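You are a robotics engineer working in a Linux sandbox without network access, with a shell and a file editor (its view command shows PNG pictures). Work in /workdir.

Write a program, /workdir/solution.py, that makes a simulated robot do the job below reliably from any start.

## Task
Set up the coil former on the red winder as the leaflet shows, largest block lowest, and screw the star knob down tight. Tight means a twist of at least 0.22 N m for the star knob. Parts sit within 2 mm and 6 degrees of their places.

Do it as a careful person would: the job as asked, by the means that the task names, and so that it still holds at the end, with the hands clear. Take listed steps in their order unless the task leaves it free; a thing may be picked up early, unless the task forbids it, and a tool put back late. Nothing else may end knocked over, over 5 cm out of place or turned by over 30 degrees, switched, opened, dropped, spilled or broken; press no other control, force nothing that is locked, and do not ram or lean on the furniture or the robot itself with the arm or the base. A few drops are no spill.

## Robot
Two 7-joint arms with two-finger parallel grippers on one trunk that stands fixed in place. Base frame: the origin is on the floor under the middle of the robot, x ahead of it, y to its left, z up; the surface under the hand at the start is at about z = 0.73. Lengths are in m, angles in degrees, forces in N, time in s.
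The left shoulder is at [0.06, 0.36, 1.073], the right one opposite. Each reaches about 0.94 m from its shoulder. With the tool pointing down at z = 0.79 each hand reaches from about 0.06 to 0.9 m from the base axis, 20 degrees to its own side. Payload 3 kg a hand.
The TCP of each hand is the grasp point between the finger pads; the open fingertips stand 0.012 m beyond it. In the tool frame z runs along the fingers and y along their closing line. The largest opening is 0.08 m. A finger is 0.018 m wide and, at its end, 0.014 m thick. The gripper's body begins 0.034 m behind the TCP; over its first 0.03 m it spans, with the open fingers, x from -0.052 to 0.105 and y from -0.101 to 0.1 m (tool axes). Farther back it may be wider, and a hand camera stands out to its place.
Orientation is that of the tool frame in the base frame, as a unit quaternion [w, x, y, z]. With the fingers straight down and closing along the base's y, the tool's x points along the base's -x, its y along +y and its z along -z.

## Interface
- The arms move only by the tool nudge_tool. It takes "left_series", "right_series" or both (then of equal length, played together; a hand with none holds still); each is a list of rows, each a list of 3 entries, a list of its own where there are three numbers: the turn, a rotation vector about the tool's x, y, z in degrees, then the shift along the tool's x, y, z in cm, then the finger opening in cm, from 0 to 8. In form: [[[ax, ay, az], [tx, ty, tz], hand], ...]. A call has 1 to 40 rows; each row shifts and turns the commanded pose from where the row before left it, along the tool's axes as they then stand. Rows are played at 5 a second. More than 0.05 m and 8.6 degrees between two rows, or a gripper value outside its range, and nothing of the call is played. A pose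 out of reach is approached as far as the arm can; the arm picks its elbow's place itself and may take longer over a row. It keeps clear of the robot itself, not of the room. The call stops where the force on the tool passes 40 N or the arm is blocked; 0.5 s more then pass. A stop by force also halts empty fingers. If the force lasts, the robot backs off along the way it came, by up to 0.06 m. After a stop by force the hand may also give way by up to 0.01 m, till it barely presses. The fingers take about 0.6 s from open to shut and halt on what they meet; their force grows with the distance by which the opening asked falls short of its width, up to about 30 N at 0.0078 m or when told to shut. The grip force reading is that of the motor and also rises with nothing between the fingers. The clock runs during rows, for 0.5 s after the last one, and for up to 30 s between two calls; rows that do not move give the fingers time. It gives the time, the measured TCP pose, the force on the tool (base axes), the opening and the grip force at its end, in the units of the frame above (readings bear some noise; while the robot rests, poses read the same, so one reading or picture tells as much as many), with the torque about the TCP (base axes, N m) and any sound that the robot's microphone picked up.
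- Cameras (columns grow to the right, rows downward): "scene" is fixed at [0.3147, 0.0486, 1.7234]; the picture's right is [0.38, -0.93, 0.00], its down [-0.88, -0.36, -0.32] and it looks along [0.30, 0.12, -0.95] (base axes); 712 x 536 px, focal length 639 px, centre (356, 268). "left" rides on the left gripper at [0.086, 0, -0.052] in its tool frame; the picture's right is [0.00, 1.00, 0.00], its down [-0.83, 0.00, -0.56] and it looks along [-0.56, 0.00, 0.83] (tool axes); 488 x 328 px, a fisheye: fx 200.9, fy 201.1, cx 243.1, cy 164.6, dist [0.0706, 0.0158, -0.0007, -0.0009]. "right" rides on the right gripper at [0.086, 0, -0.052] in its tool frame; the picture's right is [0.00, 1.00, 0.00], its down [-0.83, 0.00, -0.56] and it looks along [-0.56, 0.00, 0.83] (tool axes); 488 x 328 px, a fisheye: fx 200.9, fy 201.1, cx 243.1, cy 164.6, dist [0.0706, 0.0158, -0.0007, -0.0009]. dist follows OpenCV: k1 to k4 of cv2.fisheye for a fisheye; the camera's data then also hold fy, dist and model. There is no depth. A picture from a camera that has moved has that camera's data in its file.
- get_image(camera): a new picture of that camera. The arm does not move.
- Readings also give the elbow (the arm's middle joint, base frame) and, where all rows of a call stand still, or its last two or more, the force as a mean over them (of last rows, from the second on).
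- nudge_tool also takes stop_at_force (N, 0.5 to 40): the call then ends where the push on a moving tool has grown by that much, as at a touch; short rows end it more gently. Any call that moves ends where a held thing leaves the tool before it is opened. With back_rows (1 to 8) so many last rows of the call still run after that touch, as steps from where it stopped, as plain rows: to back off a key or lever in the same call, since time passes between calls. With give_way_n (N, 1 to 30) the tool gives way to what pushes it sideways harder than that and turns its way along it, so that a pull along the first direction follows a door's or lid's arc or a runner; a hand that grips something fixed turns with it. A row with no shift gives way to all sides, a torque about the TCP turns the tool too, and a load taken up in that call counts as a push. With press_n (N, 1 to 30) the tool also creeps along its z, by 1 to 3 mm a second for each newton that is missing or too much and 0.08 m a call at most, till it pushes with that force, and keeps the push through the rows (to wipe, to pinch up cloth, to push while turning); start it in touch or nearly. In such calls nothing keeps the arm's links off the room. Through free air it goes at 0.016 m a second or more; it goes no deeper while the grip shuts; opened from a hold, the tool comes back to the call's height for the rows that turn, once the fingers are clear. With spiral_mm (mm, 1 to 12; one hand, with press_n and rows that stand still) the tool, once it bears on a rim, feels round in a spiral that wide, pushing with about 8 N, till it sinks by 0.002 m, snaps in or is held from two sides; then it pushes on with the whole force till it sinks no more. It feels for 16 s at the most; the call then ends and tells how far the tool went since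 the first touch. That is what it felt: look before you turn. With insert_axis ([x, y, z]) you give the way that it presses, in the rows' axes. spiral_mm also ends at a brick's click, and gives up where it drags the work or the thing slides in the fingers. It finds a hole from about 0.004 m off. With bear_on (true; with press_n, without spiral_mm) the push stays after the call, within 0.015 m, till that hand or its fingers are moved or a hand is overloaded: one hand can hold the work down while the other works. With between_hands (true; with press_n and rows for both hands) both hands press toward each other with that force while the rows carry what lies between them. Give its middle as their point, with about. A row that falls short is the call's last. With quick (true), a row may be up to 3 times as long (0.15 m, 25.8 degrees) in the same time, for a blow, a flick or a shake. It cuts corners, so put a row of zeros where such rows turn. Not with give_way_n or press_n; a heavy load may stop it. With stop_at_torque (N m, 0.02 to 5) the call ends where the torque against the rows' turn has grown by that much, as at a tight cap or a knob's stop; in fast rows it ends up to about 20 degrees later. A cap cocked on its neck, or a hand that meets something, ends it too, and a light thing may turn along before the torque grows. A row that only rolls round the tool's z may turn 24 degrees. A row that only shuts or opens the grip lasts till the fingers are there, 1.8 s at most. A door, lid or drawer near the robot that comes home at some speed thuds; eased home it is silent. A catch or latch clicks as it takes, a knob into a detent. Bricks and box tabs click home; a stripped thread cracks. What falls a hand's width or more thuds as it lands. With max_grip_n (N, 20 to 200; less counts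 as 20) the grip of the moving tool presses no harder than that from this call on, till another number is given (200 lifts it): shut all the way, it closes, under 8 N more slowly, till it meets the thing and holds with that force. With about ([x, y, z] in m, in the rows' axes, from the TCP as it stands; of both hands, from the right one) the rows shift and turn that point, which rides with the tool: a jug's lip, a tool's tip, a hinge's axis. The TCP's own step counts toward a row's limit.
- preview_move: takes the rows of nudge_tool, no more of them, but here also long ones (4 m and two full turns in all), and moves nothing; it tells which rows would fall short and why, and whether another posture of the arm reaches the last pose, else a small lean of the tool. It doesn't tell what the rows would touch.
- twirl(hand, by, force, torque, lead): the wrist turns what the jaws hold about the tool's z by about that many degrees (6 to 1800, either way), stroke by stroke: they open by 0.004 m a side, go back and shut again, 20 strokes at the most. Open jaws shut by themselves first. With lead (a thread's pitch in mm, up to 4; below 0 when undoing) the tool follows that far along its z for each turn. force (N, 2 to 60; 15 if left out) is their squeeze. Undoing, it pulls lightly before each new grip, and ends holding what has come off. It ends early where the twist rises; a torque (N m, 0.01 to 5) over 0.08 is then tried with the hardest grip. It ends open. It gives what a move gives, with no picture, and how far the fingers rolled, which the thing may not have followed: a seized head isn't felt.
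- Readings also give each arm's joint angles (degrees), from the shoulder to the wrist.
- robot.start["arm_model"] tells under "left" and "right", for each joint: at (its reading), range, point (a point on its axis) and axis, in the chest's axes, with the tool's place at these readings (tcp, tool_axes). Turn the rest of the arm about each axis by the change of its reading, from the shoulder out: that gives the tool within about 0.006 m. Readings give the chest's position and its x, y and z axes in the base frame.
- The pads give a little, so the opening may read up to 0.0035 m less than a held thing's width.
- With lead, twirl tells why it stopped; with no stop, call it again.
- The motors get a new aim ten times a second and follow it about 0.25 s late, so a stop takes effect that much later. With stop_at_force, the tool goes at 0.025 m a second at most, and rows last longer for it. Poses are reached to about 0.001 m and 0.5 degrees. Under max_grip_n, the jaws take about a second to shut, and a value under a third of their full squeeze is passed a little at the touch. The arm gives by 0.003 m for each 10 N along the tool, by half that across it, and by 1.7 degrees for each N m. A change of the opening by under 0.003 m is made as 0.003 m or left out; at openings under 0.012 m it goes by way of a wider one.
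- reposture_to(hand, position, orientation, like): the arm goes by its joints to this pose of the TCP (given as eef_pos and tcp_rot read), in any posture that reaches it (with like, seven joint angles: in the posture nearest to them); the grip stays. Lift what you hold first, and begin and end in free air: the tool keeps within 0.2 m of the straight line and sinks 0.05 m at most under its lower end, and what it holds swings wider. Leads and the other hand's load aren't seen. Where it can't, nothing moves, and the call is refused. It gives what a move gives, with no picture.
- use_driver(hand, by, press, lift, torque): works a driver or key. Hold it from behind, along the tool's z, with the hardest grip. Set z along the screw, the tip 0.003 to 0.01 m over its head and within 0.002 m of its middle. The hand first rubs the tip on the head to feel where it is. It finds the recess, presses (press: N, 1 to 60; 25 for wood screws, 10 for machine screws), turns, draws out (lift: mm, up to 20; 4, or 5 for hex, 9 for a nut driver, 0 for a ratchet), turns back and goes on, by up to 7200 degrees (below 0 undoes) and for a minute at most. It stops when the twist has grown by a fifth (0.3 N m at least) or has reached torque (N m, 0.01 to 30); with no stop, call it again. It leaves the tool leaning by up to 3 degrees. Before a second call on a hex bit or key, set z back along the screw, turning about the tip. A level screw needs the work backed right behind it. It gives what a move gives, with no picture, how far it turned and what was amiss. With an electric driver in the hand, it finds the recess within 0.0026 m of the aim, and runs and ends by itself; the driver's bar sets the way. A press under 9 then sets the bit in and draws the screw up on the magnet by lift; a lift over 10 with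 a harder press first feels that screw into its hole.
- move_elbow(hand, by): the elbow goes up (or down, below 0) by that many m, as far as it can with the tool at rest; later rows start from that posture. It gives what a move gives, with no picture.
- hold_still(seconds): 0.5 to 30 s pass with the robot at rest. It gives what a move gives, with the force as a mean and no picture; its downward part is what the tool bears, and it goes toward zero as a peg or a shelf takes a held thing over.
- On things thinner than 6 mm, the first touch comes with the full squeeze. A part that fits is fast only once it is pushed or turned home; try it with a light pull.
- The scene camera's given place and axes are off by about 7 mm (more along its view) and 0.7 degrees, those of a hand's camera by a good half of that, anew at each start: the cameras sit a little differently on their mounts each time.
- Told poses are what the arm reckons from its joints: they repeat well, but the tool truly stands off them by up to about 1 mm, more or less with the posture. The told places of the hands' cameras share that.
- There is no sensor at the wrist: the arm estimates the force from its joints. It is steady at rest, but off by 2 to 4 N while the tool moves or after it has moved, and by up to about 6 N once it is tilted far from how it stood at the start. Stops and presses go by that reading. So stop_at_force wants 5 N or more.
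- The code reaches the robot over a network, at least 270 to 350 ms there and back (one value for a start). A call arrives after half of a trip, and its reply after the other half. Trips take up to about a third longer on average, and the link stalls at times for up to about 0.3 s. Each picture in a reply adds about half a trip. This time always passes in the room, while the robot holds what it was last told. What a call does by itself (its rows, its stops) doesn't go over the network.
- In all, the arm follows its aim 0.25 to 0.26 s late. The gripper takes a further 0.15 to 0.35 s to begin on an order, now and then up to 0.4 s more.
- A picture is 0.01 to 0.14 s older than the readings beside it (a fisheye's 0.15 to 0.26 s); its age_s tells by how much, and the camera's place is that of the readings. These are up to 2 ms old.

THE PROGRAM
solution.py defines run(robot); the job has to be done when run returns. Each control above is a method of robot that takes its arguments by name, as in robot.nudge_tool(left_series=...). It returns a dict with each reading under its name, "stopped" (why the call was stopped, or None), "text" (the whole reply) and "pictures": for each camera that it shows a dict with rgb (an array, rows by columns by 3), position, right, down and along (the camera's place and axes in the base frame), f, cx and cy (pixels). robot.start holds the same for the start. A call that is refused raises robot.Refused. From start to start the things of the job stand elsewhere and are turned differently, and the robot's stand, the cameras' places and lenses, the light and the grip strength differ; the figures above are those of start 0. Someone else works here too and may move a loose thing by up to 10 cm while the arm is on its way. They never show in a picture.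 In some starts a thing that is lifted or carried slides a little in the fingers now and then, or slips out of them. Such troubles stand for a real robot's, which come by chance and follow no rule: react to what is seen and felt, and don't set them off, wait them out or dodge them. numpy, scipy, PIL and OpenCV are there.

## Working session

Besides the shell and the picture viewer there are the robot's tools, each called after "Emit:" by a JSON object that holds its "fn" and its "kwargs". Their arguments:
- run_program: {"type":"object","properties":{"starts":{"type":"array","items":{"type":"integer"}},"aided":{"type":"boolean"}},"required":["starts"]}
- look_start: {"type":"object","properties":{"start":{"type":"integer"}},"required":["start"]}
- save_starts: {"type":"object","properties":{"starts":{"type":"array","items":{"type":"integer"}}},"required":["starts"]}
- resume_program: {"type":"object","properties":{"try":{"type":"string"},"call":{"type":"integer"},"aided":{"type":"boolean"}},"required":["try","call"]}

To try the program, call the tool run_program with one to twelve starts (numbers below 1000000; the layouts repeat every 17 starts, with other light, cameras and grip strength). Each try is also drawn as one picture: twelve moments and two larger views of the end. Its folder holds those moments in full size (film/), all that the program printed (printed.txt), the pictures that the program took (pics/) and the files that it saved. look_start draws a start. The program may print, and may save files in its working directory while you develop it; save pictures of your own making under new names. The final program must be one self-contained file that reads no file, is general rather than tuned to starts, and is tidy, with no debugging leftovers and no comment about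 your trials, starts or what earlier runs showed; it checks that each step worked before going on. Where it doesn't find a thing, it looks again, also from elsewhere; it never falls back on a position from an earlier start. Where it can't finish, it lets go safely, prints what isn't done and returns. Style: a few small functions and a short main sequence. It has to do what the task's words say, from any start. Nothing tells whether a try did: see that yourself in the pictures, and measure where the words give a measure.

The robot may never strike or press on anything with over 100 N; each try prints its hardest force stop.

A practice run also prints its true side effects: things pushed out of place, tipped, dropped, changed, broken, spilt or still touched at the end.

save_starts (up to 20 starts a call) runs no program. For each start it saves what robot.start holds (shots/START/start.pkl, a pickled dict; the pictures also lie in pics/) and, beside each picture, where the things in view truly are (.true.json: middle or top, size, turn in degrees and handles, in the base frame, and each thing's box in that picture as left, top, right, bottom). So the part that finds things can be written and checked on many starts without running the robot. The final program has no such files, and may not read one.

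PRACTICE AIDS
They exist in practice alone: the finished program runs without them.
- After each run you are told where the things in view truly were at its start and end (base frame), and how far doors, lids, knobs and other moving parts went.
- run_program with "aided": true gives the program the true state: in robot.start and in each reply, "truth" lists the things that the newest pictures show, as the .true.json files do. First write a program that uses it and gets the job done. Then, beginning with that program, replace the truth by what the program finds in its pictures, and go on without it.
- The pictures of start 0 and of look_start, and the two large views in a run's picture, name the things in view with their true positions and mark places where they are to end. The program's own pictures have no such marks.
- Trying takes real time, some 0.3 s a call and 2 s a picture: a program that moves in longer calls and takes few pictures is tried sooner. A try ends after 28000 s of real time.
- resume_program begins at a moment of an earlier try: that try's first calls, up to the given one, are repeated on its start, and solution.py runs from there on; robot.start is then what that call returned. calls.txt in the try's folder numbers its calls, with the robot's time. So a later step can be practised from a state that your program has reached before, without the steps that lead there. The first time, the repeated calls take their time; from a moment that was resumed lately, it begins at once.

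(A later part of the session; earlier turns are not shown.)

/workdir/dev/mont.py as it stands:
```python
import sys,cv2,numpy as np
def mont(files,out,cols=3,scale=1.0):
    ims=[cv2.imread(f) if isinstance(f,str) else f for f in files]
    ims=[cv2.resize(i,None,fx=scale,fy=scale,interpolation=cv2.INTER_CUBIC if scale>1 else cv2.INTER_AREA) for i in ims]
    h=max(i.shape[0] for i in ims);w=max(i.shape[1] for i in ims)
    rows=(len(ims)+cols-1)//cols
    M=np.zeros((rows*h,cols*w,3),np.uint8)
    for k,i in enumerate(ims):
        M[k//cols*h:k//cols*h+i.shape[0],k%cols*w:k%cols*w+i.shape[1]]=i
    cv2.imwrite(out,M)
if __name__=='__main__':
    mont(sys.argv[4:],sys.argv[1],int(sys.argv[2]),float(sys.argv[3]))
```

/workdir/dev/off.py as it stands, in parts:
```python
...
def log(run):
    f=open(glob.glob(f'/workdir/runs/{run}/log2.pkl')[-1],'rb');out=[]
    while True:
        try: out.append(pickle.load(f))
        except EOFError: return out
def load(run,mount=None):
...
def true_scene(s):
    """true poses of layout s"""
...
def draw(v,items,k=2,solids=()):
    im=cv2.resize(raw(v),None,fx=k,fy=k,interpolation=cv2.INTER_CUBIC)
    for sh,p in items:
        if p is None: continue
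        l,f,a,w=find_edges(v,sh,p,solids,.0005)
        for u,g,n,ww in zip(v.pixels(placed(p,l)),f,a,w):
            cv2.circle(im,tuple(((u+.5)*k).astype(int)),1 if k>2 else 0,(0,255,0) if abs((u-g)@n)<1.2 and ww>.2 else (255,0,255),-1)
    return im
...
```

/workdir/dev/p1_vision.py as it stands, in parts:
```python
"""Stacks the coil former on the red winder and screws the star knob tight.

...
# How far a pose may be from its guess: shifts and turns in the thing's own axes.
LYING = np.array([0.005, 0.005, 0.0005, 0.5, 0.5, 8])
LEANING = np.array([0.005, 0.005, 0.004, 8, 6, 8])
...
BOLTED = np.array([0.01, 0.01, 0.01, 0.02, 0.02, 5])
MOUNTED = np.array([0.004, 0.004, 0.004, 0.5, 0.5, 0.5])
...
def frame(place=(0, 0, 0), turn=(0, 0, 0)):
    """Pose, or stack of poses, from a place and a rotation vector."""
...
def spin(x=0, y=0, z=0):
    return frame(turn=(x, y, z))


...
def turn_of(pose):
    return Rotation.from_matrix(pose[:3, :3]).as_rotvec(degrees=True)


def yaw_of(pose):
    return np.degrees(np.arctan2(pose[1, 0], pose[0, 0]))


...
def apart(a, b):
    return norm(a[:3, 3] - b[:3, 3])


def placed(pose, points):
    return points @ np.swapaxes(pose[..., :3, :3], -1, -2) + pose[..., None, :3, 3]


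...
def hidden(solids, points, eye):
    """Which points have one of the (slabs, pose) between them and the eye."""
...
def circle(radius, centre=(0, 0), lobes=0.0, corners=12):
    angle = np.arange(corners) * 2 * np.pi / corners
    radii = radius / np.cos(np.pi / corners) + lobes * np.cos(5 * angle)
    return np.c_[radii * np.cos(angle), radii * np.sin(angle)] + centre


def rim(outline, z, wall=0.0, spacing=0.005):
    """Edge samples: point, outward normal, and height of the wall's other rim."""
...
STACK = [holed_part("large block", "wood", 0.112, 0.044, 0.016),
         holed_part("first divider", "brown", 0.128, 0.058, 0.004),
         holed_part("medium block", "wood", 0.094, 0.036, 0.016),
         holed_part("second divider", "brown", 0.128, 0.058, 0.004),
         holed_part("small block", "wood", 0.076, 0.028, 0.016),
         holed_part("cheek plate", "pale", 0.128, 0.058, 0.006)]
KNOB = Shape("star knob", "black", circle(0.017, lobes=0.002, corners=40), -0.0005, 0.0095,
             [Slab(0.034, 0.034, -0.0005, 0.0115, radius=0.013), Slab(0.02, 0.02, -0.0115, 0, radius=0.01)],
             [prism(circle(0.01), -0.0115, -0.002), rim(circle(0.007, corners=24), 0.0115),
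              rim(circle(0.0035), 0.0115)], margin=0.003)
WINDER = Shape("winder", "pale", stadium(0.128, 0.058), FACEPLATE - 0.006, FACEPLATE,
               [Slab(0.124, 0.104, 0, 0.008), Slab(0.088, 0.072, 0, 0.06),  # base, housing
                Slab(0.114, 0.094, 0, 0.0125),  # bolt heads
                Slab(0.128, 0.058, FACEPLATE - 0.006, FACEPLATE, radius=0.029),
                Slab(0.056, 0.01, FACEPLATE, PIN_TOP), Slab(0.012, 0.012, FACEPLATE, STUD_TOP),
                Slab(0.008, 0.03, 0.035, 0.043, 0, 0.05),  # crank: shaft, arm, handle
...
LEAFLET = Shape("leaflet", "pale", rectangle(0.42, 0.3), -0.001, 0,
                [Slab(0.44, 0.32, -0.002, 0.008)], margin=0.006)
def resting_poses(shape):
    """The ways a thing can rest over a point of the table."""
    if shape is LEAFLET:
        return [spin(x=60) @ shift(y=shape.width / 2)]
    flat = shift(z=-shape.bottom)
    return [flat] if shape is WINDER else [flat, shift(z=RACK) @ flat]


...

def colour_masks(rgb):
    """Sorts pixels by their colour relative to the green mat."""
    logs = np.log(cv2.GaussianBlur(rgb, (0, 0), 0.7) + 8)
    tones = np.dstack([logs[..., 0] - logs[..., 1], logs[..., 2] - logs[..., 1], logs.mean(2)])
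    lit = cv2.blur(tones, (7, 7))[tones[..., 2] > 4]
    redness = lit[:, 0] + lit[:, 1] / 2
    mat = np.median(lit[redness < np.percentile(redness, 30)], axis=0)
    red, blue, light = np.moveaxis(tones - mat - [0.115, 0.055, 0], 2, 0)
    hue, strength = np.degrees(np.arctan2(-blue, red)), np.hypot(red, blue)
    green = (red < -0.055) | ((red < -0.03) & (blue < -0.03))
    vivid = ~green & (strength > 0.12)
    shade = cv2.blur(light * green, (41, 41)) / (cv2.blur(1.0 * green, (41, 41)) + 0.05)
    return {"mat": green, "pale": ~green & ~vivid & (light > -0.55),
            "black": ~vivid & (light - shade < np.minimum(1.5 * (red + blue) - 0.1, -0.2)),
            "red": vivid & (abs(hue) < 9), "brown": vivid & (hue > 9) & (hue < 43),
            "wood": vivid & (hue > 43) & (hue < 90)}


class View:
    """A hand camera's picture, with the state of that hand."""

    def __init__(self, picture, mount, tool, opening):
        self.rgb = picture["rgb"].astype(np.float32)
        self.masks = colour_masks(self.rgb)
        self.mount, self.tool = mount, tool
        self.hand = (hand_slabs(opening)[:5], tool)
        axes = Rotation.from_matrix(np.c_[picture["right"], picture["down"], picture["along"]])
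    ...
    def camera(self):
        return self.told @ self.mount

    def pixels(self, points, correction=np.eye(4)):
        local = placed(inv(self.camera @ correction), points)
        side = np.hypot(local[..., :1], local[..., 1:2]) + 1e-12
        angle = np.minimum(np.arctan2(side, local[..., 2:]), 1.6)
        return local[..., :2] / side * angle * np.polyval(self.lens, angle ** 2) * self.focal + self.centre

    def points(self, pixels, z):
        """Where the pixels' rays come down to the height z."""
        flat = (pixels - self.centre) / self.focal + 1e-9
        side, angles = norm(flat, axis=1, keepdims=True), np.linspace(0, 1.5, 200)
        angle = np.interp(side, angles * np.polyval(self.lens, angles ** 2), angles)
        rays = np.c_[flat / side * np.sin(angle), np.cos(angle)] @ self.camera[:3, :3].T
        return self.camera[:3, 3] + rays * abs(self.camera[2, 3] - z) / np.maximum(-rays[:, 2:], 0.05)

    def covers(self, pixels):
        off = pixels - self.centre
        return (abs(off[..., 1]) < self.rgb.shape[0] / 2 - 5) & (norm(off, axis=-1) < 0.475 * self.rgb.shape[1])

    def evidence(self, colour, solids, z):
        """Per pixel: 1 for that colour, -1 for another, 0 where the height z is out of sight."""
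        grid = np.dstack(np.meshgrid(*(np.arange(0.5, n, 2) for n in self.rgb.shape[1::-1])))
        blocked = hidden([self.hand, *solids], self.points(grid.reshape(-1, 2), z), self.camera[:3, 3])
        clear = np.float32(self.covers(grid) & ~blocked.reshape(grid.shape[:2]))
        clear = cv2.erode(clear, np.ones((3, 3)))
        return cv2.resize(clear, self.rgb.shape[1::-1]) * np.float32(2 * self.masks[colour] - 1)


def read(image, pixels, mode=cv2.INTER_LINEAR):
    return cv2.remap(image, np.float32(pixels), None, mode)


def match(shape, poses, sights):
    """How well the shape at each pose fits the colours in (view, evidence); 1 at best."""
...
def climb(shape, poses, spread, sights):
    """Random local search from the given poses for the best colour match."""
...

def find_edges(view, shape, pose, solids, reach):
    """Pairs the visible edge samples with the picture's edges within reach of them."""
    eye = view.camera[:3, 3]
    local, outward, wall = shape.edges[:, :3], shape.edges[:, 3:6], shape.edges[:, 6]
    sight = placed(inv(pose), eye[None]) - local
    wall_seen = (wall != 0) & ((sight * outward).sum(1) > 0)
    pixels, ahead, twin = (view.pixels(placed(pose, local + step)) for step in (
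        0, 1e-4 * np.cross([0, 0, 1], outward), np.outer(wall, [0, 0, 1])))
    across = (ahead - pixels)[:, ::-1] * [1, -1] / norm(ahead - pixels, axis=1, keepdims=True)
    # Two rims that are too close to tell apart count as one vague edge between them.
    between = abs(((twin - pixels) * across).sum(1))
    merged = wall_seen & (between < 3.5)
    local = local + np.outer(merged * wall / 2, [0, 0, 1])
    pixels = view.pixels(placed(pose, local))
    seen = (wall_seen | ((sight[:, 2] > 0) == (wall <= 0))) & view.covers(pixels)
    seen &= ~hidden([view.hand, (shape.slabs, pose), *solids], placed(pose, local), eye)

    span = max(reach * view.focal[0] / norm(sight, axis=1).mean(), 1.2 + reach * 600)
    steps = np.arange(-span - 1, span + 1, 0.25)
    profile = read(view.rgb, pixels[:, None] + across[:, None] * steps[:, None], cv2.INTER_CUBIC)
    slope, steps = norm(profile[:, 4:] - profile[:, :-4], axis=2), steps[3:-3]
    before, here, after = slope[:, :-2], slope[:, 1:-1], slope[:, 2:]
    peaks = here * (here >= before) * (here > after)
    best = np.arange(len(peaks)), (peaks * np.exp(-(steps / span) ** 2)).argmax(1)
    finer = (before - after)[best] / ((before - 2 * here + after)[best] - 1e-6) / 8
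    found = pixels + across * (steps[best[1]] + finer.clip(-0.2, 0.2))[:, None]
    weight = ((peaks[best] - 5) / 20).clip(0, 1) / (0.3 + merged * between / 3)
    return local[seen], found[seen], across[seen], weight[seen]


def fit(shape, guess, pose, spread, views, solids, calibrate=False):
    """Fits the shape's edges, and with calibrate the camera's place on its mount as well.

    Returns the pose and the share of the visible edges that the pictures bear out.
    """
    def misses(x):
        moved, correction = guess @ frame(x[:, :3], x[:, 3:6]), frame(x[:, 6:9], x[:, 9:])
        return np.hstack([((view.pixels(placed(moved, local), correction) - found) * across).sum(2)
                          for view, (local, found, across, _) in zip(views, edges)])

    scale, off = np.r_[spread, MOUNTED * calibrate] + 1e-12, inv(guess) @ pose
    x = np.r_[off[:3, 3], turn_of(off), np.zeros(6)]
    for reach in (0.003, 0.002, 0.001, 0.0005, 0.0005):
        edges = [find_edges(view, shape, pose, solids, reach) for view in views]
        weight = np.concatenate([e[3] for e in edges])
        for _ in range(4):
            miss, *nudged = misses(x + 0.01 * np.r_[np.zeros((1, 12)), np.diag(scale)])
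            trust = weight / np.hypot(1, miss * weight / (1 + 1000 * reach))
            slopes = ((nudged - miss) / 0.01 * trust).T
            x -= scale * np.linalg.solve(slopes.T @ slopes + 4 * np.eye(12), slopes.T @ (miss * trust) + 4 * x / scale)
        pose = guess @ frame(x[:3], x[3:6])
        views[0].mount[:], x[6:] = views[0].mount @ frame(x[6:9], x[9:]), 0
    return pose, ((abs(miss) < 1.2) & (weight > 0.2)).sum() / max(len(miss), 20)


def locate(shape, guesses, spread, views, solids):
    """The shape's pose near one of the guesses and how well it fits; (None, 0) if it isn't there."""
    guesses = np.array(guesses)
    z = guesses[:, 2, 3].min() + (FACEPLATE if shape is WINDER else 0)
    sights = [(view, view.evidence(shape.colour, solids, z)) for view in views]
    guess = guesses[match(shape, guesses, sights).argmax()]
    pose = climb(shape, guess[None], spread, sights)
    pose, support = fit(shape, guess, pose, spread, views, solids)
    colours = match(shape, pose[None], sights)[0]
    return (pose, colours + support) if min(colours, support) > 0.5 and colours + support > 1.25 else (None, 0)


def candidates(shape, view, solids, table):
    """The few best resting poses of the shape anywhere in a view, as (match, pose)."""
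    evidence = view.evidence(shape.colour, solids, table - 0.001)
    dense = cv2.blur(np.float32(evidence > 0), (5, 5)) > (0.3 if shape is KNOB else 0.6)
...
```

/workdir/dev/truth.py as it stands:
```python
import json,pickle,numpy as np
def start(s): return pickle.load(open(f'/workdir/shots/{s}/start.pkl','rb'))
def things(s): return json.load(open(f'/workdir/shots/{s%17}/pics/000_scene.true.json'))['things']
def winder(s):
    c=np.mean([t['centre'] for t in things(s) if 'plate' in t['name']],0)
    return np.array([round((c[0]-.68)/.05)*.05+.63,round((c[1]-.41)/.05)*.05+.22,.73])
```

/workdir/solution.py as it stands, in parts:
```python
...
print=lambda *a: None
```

View /workdir/dev/m1.png

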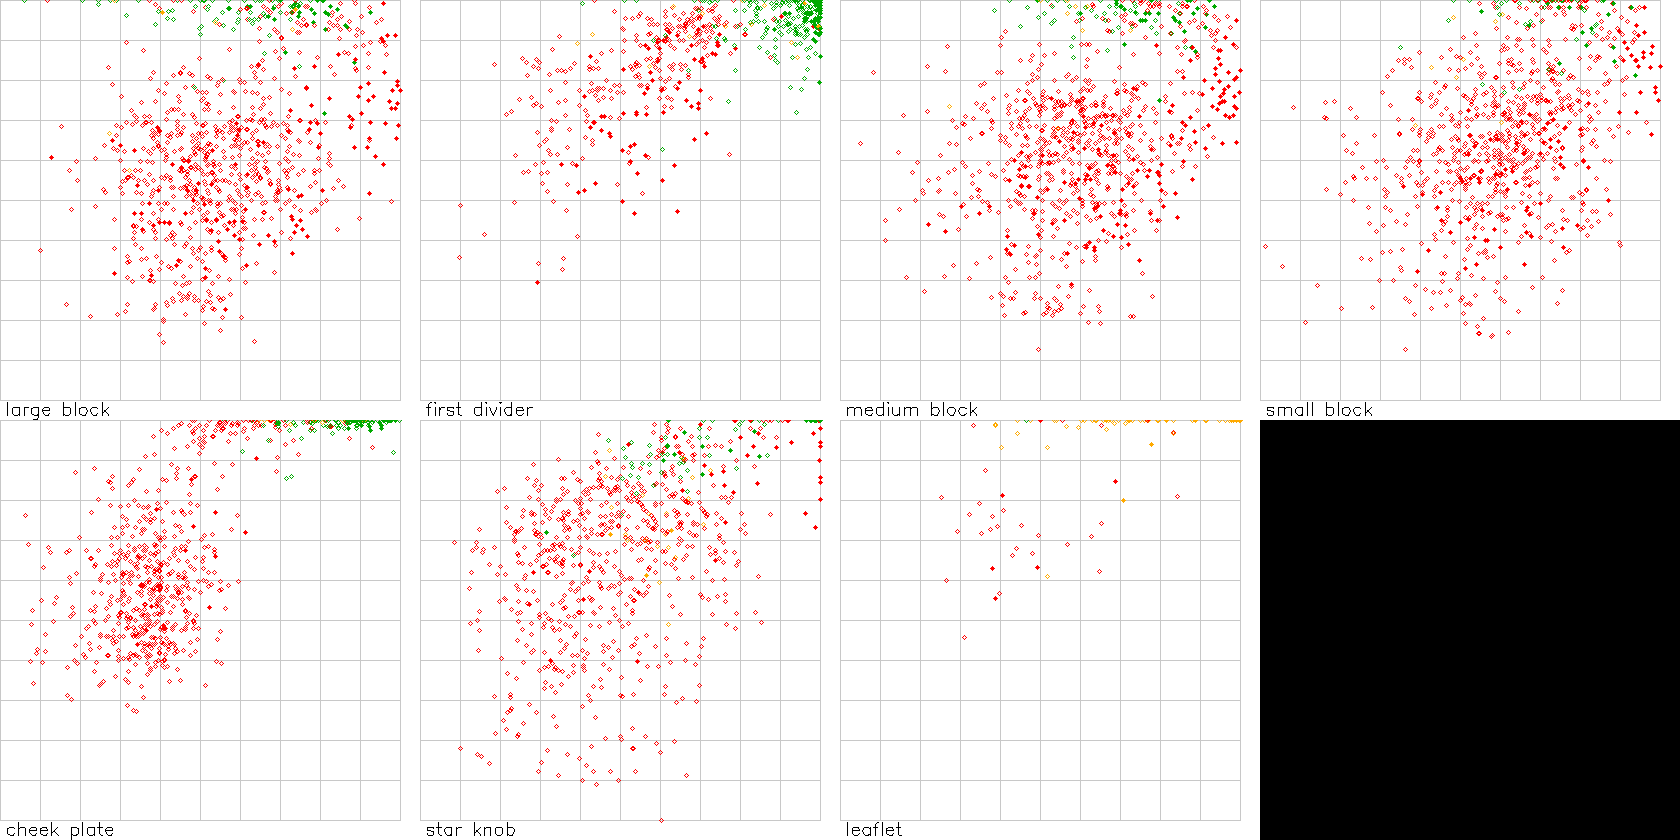

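```bash
cd /workdir/dev && python3 - <<'E'
s=open('p1_vision.py').read()
a=s.index('def colour_masks');b=s.index('class View')
s=s[:a]+'''def colour_masks(rgb):
    """Sorts pixels by their colour relative to the green mat."""
    logs = np.log(cv2.GaussianBlur(rgb, (0, 0), 0.7) + 8)
    tones = np.dstack([logs[..., 0] - logs[..., 1], logs[..., 2] - logs[..., 1], logs.mean(2)])
    lit = cv2.blur(tones, (7, 7))[tones[..., 2] > 4]
    redness = lit[:, 0] + lit[:, 1] / 2
    tones -= np.median(lit[redness < np.percentile(redness, 30)], axis=0)
    contrast = norm(tones[..., :2], axis=2)
    red, blue, light = np.moveaxis(tones - [0.115, 0.055, 0], 2, 0)  # from grey
    hue = np.degrees(np.arctan2(-blue, red))
    green = (red < -0.055) | ((red < -0.03) & (blue < -0.03))
    dull = green | (np.hypot(red, blue) < 0.12)
    vivid = ~dull & (contrast > 0.55 * cv2.dilate(contrast, np.ones((5, 5))))
    shade = cv2.blur(light * green, (41, 41)) / (cv2.blur(1.0 * green, (41, 41)) + 0.05)
    return {"mat": green, "pale": dull & ~green & (light > -0.55),
            "black": dull & (light - shade < np.minimum(1.5 * (red + blue) - 0.1, -0.2)),
            "red": vivid & (abs(hue) < 9), "brown": vivid & (hue > 9) & (hue < 43),
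            "wood": vivid & (hue > 43) & (hue < 100)}


'''+s[b:]
a=s.index('    def evidence(');b=s.index('def read(')
s=s[:a]+'''    def share(self, colour, points):
        """The share of the points that show that colour."""
        return read(np.float32(self.masks[colour]), self.pixels(points)[None]).mean()

    def evidence(self, colour, solids, z):
        """Per pixel: 1 for that colour, -1 for another, 0 where the height z is out of sight."""
        grid = np.dstack(np.meshgrid(*(np.arange(1.5, n, 4) for n in self.rgb.shape[1::-1])))
        blocked = hidden([self.hand, *solids], self.points(grid.reshape(-1, 2), z), self.camera[:3, 3])
        clear = np.float32(self.covers(grid) & ~blocked.reshape(grid.shape[:2]))
        return (cv2.resize(clear, self.rgb.shape[1::-1]) > 0.9) * np.float32(2 * self.masks[colour] - 1)


'''+s[b:]
s=s.replace('''    weight = ((peaks[best] - 5) / 20).clip(0, 1) / (0.3 + merged * between / 3)
    return local[seen], found[seen], across[seen], weight[seen]
''','''    strength, vagueness = ((peaks[best] - 4) / 20).clip(0, 1), 0.3 + merged * between / 3
    return Edges(*(values[seen] for values in (local, found, across, strength, vagueness)))
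''')
s=s.replace('def find_edges(','Edges = namedtuple("Edges", "local found across strength vagueness")\n\n\ndef find_edges(')
a=s.index('def fit(')
s=s[:a]+'''def fit(shape, guess, pose, spread, views, solids, calibrate=False):
    """Fits the shape's edges, and with calibrate the camera's place on its mount as well.

    Returns the pose and the share of the visible edges that the pictures bear out.
    """
    def misses(x):
        moved, correction = guess @ frame(x[:, :3], x[:, 3:6]), frame(x[:, 6:9], x[:, 9:])
        return np.hstack([((view.pixels(placed(moved, e.local), correction) - e.found) * e.across).sum(2)
                          for view, e in zip(views, edges)])

    scale, off = np.r_[spread, MOUNTED * calibrate] + 1e-12, inv(guess) @ pose
    x = np.r_[off[:3, 3], turn_of(off), np.zeros(6)]
    for reach in (0.003, 0.002, 0.001, 0.0005, 0.0005):
        edges = [find_edges(view, shape, pose, solids, reach) for view in views]
        *_, strength, vagueness = map(np.concatenate, zip(*edges))
        for _ in range(3):
            miss, *nudged = misses(x + 0.01 * np.r_[np.zeros((1, 12)), np.diag(scale)]) / vagueness
            trust = strength / np.hypot(1, miss / (1 + 1000 * reach))
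            slopes = (nudged - miss) / 0.01 * trust
            x -= scale * np.linalg.solve(slopes @ slopes.T + 9 * np.eye(12), slopes @ (miss * trust) + 9 * x / scale)
        pose = guess @ frame(x[:3], x[3:6])
        views[0].mount[:], x[6:] = views[0].mount @ frame(x[6:9], x[9:]), 0
    return pose, np.exp(-(miss[strength > 0] / 2.5) ** 2).sum() / max(len(miss), 20)


def locate(shape, guess, spread, sights, solids):
    """The shape's best pose near the guess, and how well colours and edges fit there."""
    pose = climb(shape, guess[None], spread, sights)
    pose, support = fit(shape, guess, pose, spread, [view for view, _ in sights], solids)
    return pose, match(shape, pose[None], sights)[0], support


def candidates(shape, sight, table):
    """The few best resting poses of the shape anywhere in a (view, evidence)."""
    view, evidence = sight
    dense = cv2.blur(np.float32(evidence > 0), (5, 5)) > (0.3 if shape is KNOB else 0.6)
    cell = 0.02 if shape is LEAFLET else 0.006
    yaws = np.arange(0, 72, 18) if shape is KNOB else np.arange(-180, 0, 12)
    for rest in resting_poses(shape):
        spots = view.points(np.argwhere(dense)[:, ::-1], table + rest[2, 3] + shape.top)[:, :2]
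        spots = spots[(norm(spots - view.camera[:2, 3], axis=1) < 0.65) & (abs(spots[:, 1]) < 0.65)]
        spots = np.unique(np.round(spots / cell), axis=0)[:30000] * cell
        if len(spots):
            places = frame(np.c_[spots, np.full(len(spots), table)])
            places = places[np.argsort(-match(shape, places @ spin(z=-90) @ rest, [sight]))[:1000]]
            poses = np.concatenate([places @ spin(z=yaw) @ rest for yaw in yaws])
            scores = match(shape, poses, [sight])
            for _ in range(3):
                if scores.max() > 0.35:
                    yield scores.max(), poses[scores.argmax()]
                    scores[norm(poses[:, :3, 3] - poses[scores.argmax(), :3, 3], axis=1) < shape.width] = 0
'''
s=s.replace("LYING = np.array([0.005, 0.005, 0.0005, 0.5, 0.5, 8])","LYING = np.array([0.005, 0.005, 0.0003, 0.3, 0.3, 8])")
open('p1_vision.py','w').write(s)
s=open('off.py').read()
s=s.replace("l,f,a,w=find_edges","l,f,a,w,vg=find_edges").replace("and ww>.2","and ww>0")
open('off.py','w').write(s)
E
cat > t11.py <<'E'
from off import *
M={}
for s in range(17,34):
    V=load(f'01[12]_start{s}');T=true_scene(s);t=time.time();m=V[0].mount
    # rough place from red
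    best=(0,None)
    for v in V[:3]:
        n,lab,st,cen=cv2.connectedComponentsWithStats(cv2.erode(np.uint8(v.masks['red']),np.ones((3,3))))
        k=st[1:,4].argmax()+1
        best=max(best,(st[k,4],v.points(cen[k:k+1],.75)[0]),key=lambda b:b[0])
    U=V[4:10];si=[(v,v.evidence('pale',[],.80)) for v in U]
    G=frame(np.r_[best[1][:2],.73]+[[x,y,0] for x in np.arange(-.06,.06,.008) for y in np.arange(-.06,.06,.008)])
    G=np.concatenate([G@spin(z=a) for a in range(-180,0,12)])
    G=climb(WINDER,G,BOLTED,si)
    P=[climb(WINDER,G[None],LYING,[x]) for x in si]
    A=np.vstack([np.c_[np.eye(2),-v.camera[:2,:3]] for v in U]);b=np.hstack([p[:2,3] for p in P])
    x=np.linalg.lstsq(A,b,rcond=.2)[0];m[:]=frame(x[2:]);G[:2,3]=x[:2]
    G=climb(WINDER,G[None],BOLTED/3,si)
    W=G;ss=[]
    for k in range(3): W,sup=fit(WINDER,W,W,BOLTED,U,[],True);ss.append(sup)
    hd=np.c_[np.full(9,.052),np.linspace(.075,.1,9),np.full(9,.03)]
    print(s,best[0],((best[1]-T[WINDER][:3,3])*1000).round(),(G-T[WINDER])[:3,3]*1000,(W-T[WINDER])[:3,3]*1000,round(yaw_of(W),2),np.array(ss),np.array([np.mean([v.share('black',placed(W@spin(z=a),hd)) for v in U]) for a in (0,180)]),round(time.time()-t,2))
    M[s]=V[0].mount,W
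pickle.dump(M,open('mounts.pkl','wb'))
E
python3 t11.py
```

```text
17 1079 [-29.  -7.  20.] [-1.05 -0.26  2.79] [-1.22 -0.89 -2.18] -90.09 [0.9 0.9 0.9] [0.94 0.  ] 0.52
18 1013 [-25.   9.  20.] [-0.32 -0.43  4.16] [-0.43 -0.43 -1.  ] -90.16 [0.86 0.86 0.86] [0.91 0.  ] 0.51
19 1331 [-30.   1.  20.] [0.04 0.6  2.82] [-0.13  0.11 -0.99] -90.09 [0.9 0.9 0.9] [0.9 0. ] 0.5
20 847 [-18. -10.  20.] [ 0.95 -0.35  5.72] [-0.01 -0.03 -0.5 ] -90.0 [0.91 0.9  0.91] [0.9 0. ] 0.51
21 924 [-44. -14.  20.] [-0.25  0.39 -6.86] [-0.59 -0.75 -1.99] -90.2 [0.89 0.89 0.89] [0.89 0.  ] 0.51
22 1271 [-35.  -4.  20.] [-0.81 -0.06  3.36] [-0.64  0.59 -1.97] -89.99 [0.91 0.91 0.91] [0.94 0.  ] 0.52
23 1406 [-26. -12.  20.] [-0.42  0.46  4.47] [-0.75  0.49 -1.5 ] -90.07 [0.9 0.9 0.9] [0.88 0.  ] 0.53
24 1276 [-29.   7.  20.] [0.32 0.25 5.5 ] [ 0.04  0.27 -0.97] -90.02 [0.89 0.89 0.89] [0.94 0.  ] 0.55
25 1062 [-29.   6.  20.] [-0.97  0.04 -0.16] [-1.21  0.21 -1.83] -90.13 [0.9 0.9 0.9] [0.87 0.03] 0.55
26 1424 [-37.  -5.  20.] [0.03 0.18 1.65] [-0.3   0.49 -1.42] -89.91 [0.92 0.92 0.92] [0.81 0.  ] 0.55
27 945 [-30.  -9.  20.] [-0.68  0.7   3.6 ] [-0.51  0.5  -0.79] -89.99 [0.9 0.9 0.9] [0.96 0.  ] 0.54
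28 1065 [-29.   0.  20.] [-0.18  0.33  0.83] [ 0.02  0.18 -1.  ] -90.08 [0.86 0.86 0.86] [0.95 0.  ] 0.55
29 1186 [-26.  -9.  20.] [0.37 0.35 3.16] [ 0.12  1.03 -1.34] -89.98 [0.9 0.9 0.9] [0.79 0.  ] 0.54
30 992 [-28.  -0.  20.] [ 0.39 -0.15  4.19] [ 0.55 -0.15  0.02] -89.71 [0.89 0.89 0.89] [0.99 0.  ] 0.55
31 1314 [-28.  -6.  20.] [-0.19 -0.11  4.72] [-0.73  0.4  -1.2 ] -89.95 [0.88 0.88 0.88] [1. 0.] 0.55
32 1328 [-33.  -8.  20.] [-0.66  0.32  3.51] [-0.77 -0.01 -1.58] -89.64 [0.89 0.89 0.89] [1. 0.] 0.57
33 1437 [-27.  -5.  20.] [0.33 0.08 6.79] [-0.03  0.1  -0.87] -90.0 [0.85 0.84 0.84] [0.91 0.  ] 0.55
```

```bash
cd /workdir/dev && cat > t13.py <<'E'
from off import *
from multiprocessing import Pool
M=pickle.load(open('mounts.pkl','rb'))
def nearest(shape,pose,sights,n=3):
    good=[(v,e) for v,e in sights if abs(read(e,v.pixels(placed(pose,shape.probes))[None])).mean()>(.15 if shape is LEAFLET else .45)]
    return sorted(good,key=lambda s:apart(s[0].camera,pose))[:n]
def job(s):
    V=load(f'01[12]_start{s}',M[s][0]);T=true_scene(s);W=M[s][1];sol=[(WINDER.slabs,W)];out=[]
    for ids in ([0,1,2],[4,5,7,9],[2,3],[12,13]):
        for sh in [LEAFLET,*STACK[:3],*STACK[4:],KNOB]:
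            si=[(V[i],V[i].evidence(sh.colour,sol,W[2,3])) for i in ids];tried=[]
            for c,g in sorted((c for x in si for c in candidates(sh,x,W[2,3])),key=lambda c:-c[0]):
                near=nearest(sh,g,si)
                if not near or any(apart(g,o)<.01 for o in tried) or match(sh,g[None],near)[0]<.3: continue
                tried.append(g)
                p,m,sup=locate(sh,g,LEANING if sh is LEAFLET else LYING,near,sol)
                err=min(apart(p,q) for a,q in T.items() if a.colour==sh.colour and a.length==sh.length) if sh in T else 0
                ring=np.mean([v.share('wood',placed(p,rim(circle(.0053),.0115)[:,:3])) for v,_ in near])
                out.append((s,ids,sh.name,c,len(near),m,sup,err,apart(p,near[0][0].camera),p,ring))
    dz=[]
    for sh,p in T.items():
        if sh in (WINDER,LEAFLET): continue
        q,_=fit(sh,p,p,np.array([.003,.003,.003,.3,.3,3]),[v for v in V if apart(v.camera,p)<.4] or V,sol);dz.append((q-p)[2,3]*1000)
    print(s,round(W[2,3]*1000-730,1),np.array(dz))
    return out
t=time.time()
R=sum(Pool(2).map(job,range(17,34)),[]);print(time.time()-t)
pickle.dump(R,open('det.pkl','wb'))
ims=[]
for n in dict.fromkeys(r[2] for r in R):
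    im=np.full((420,420,3),255,np.uint8);cv2.putText(im,n,(5,415),0,.6,(0,0,0))
    for g in range(11): cv2.line(im,(g*40,0),(g*40,400),(200,)*3);cv2.line(im,(0,g*40),(400,g*40),(200,)*3)
    im2=im.copy()
    for r in R:
        k=4 if n=='leaflet' else 1
        c=(0,170,0) if r[7]<.005*k else (0,170,255) if r[7]<.035 else (0,0,255)
        if r[2]==n:
            cv2.circle(im,(int(r[5]*400),int(400-r[6]*400)),2,c,-1 if r[4]>1 else 1)
            cv2.circle(im2,(int(r[5]*400),int(400-r[10]*400)),2,c,-1 if r[4]>1 else 1)
    ims.append(im)
    if n=='star knob': ims.append(im2)
mont(ims,'m1.png',4,1)
E
OMP_NUM_THREADS=1 python3 t13.py
```

```text
20 -0.5 [ 0.26 -0.12  1.05  0.48 -0.58  0.64  0.55]
21 -2.0 [-1.74 -1.78 -1.39 -1.66 -1.37 -1.51 -0.54]
22 -2.0 [-1.58 -1.45 -1.67 -1.46 -2.41 -1.73 -1.92]
23 -1.5 [-0.51 -1.04 -0.99 -1.16 -0.78 -1.17  0.04]
24 -1.0 [-0.45 -0.47 -0.53 -0.78 -0.55 -0.77 -0.05]
25 -1.8 [-1.26 -1.64 -1.65 -1.85 -1.28 -1.84 -0.14]
29 -1.3 [-0.14 -0.81 -0.41 -0.43 -0.71 -0.32 -0.39]
30 0.0 [-0.15  0.42  0.26  0.67  0.13  0.99  0.87]
31 -1.2 [-0.91 -1.46 -0.63 -1.73 -2.1  -1.34 -0.54]
17 -2.2 [-1.18 -1.41 -1.7  -1.25 -1.07 -1.49 -0.76]
18 -1.0 [-0.25 -1.02 -0.23 -0.84 -0.63 -0.56  0.03]
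19 -1.0 [-0.62 -0.83 -0.44 -0.88 -1.34 -0.44  0.34]
26 -1.4 [-1.41 -1.11 -1.17 -0.91 -0.94 -1.05  0.22]
27 -0.8 [-1.19 -0.54 -0.52 -0.66 -0.35 -0.33 -0.12]
28 -1.0 [-0.8  -1.   -0.76 -0.9  -0.99 -0.76  0.2 ]
32 -1.6 [-1.35 -1.58 -0.73 -1.46 -2.81 -1.26 -0.65]
33 -0.9 [-0.22 -0.66 -0.37 -0.85 -0.62 -0.45  0.32]
195.18348097801208
```

View /workdir/dev/m1.png

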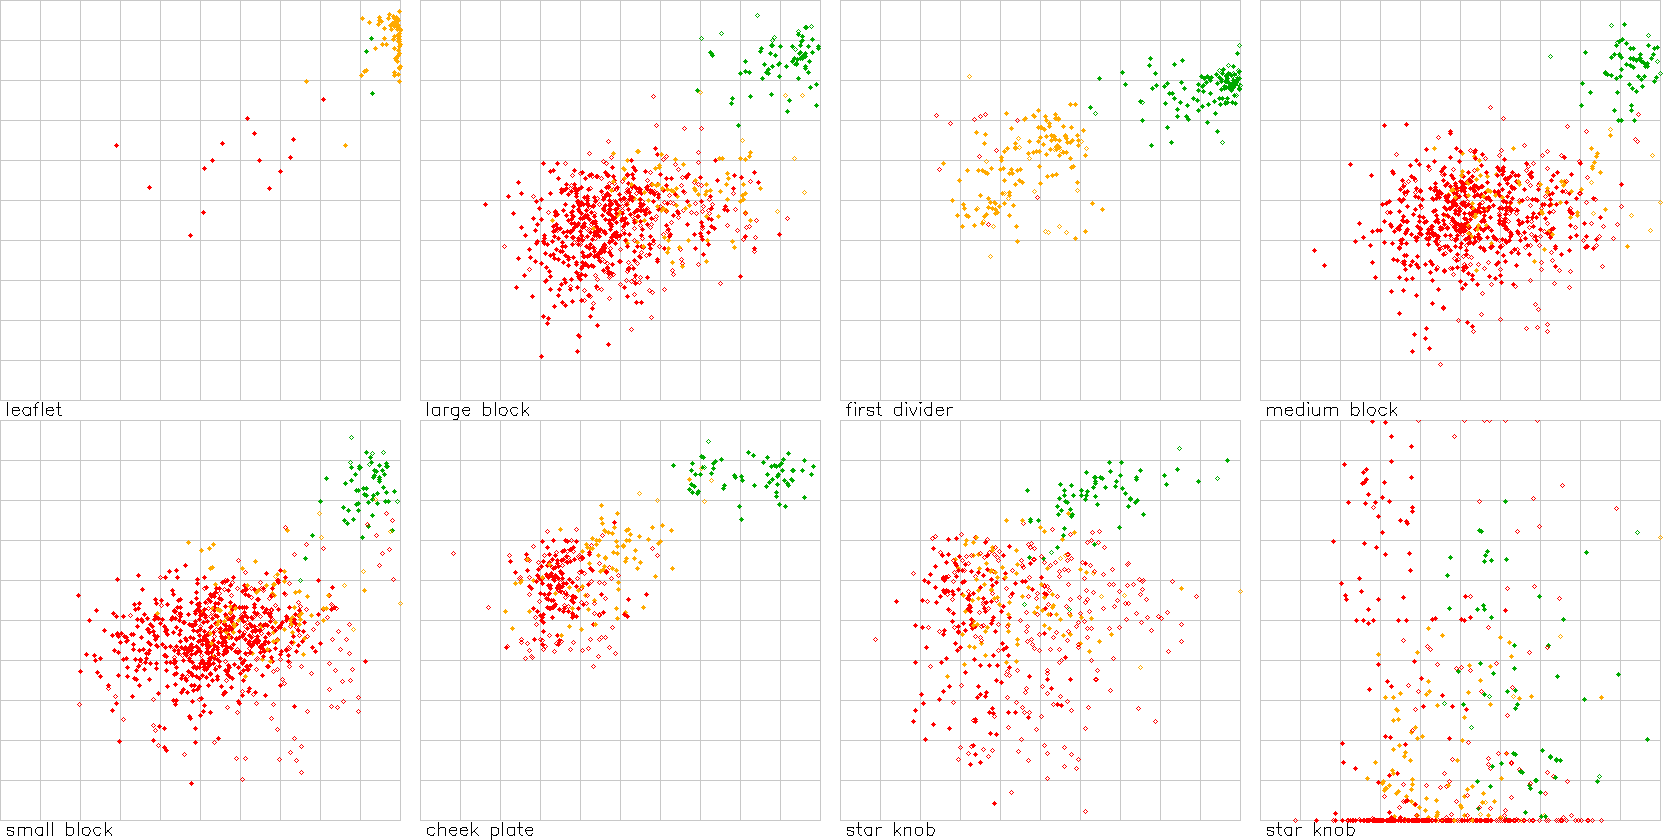

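```bash
cd /workdir && cut -c1-170 runs/009_start0/printed.txt | head -60; grep -i -m4 "spiral\|sank" runs/007_start0/printed.txt | cut -c1-400;  grep -i "twirl\|rolled" runs/008_start0/printed.txt | cut -c1-330 | head
```

```text
-98.0
 [0.6299 0.2205 0.8916] [ 0.  -0.1  0.4] [-0.1  0.3  0.3] F [3.5, -2.5, 0.2] M [0.39, 0.21, 0.1] 0.035 30.1  
2 0.47 0.035 -77.1 (0.875, 117.0) None []
4 0.43 0.035 -78.8 (0.875, 116.0) None []
6 0.51 0.035 -80.7 (0.875, 114.0) None []
8 0.51 0.035 -82.7 (0.875, 112.0) None []
10 0.52 0.035 -84.4 (0.875, 111.0) None []
12 0.55 0.035 -86.3 (0.875, 109.0) None []
14 0.67 0.0353 -88.3 (0.875, 108.0) None []
16 0.59 0.0353 -89.9 (0.875, 107.0) None []
18 0.48 0.0357 -91.9 (0.875, 107.0) None []
20 0.53 0.0357 -93.9 (0.875, 107.0) None []
22 0.43 0.036 -95.7 (0.875, 106.0) None []
24 0.46 0.036 -97.5 (0.875, 106.0) None []
26 0.48 0.0363 -99.3 (0.875, 106.0) None []
28 0.38 0.0363 -101.3 (0.875, 106.0) None []
 [0.63   0.2206 0.8912] [0.1 0.  0. ] [0.  0.2 0. ] F [-0.4, -1.1, 0.4] M [0.06, -0.1, 0.19] 0.0542 0.0  
0.4 (0.875, 105.0)
 [0.6307 0.2206 0.8916] [0.8 0.  0.4] [-0.1  0.3 60.3] F [2.2, 0.4, -0.1] M [-0.01, 0.18, -0.04] 0.0552 0.0  {'fingers rolled': 60.0, 'strokes': 1}
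0.6 (0.875, 105.0)
 [0.6302 0.2202 0.8918] [ 0.3 -0.4  0.6] [  0.    0.2 120.1] F [0.6, 0.2, -0.2] M [0.08, 0.04, 0.14] 0.0561 0.1  {'fingers rolled': 60.0, 'strokes': 1}
0.8 (0.875, 105.0)
 [0.63   0.2205 0.8918] [ 0.1 -0.1  0.6] [  0.1   0.3 135.3] F [2.4, 0.0, 0.0] M [0.09, 0.2, 0.28] 0.0536 0.0  {'fingers rolled': 60.0, 'strokes': 1}
1.2 (0.875, 105.0)
 [0.6301 0.2204 0.8921] [ 0.2 -0.2  0.9] [  0.1   0.3 134.5] F [0.7, -0.5, 0.4] M [0.18, 0.06, 0.11] 0.0555 0.0  {'fingers rolled': 60.0, 'strokes': 1}
2 (0.875, 105.0)
 [0.6301 0.2203 0.8923] [ 0.2 -0.3  1.1] [  0.1   0.1 139.2] F [1.4, 0.0, 0.8] M [0.05, 0.17, 0.06] 0.0555 0.0  {'fingers rolled': 60.0, 'strokes': 1}
go [0.6296 0.2197 0.8649] [ -0.8  -1.1 -60.1] [-0.9  0.1  0. ] F [1.2, -2.6, -0.5] M [0.32, -0.11, 0.09] 0.0273 29.4 stopped in row 5 (left hand): it sank and bears again, or is held from two  {'the left tool went since the first touch': [-0.0007, -0.0001, 0.0]}
go [0.6298 0.2211 0.8655] [ -0.6   0.3 -59.5] [-0.5 -0.3  0. ] F [1.7, -1.7, -0.1] M [0.11, 0.0, 0.28] 0.0577 30.0 stopped in row 5 (left hand): it sank and bears again, or is held from two  {'the left tool went since the first touch': [-0.0007, 0.0003, 0.0]}
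 [0.6301 0.2201 0.8975] [ 0.3 -0.9 -0.6] [-0.2  0.  -0. ] F [0.1, -0.3, -1.1] M [0.15, -0.07, 0.15] 0.0539 0.0  {'fingers rolled': 180.0, 'strokes': 3}
 [0.6297 0.2201 0.8949] [-0.1 -0.9 -3.2] [-1.1  0.1  0.3] F [0.6, -0.7, -1.1] M [0.08, 0.16, 0.11] 0.0542 0.0  {'fingers rolled': 720.0, 'strokes': 6}
 [0.6294 0.221  0.8924] [-0.4  0.  -5.7] [  0.1   1.7 151. ] F [0.9, -0.8, -1.8] M [0.29, -0.01, 0.14] 0.0542 0.1  {'fingers rolled': 1050.0, 'strokes': 7}
 [0.63   0.221  0.8913] [ 0.2  0.  -6.8] [-0.8  0.1  7.5] F [-0.4, -1.5, 0.0] M [0.17, -0.02, 0.06] 0.0539 0.0 the twist at the wrist rose to the torque asked for {'fingers rolled': 274.0, 'strokes': 5}
```

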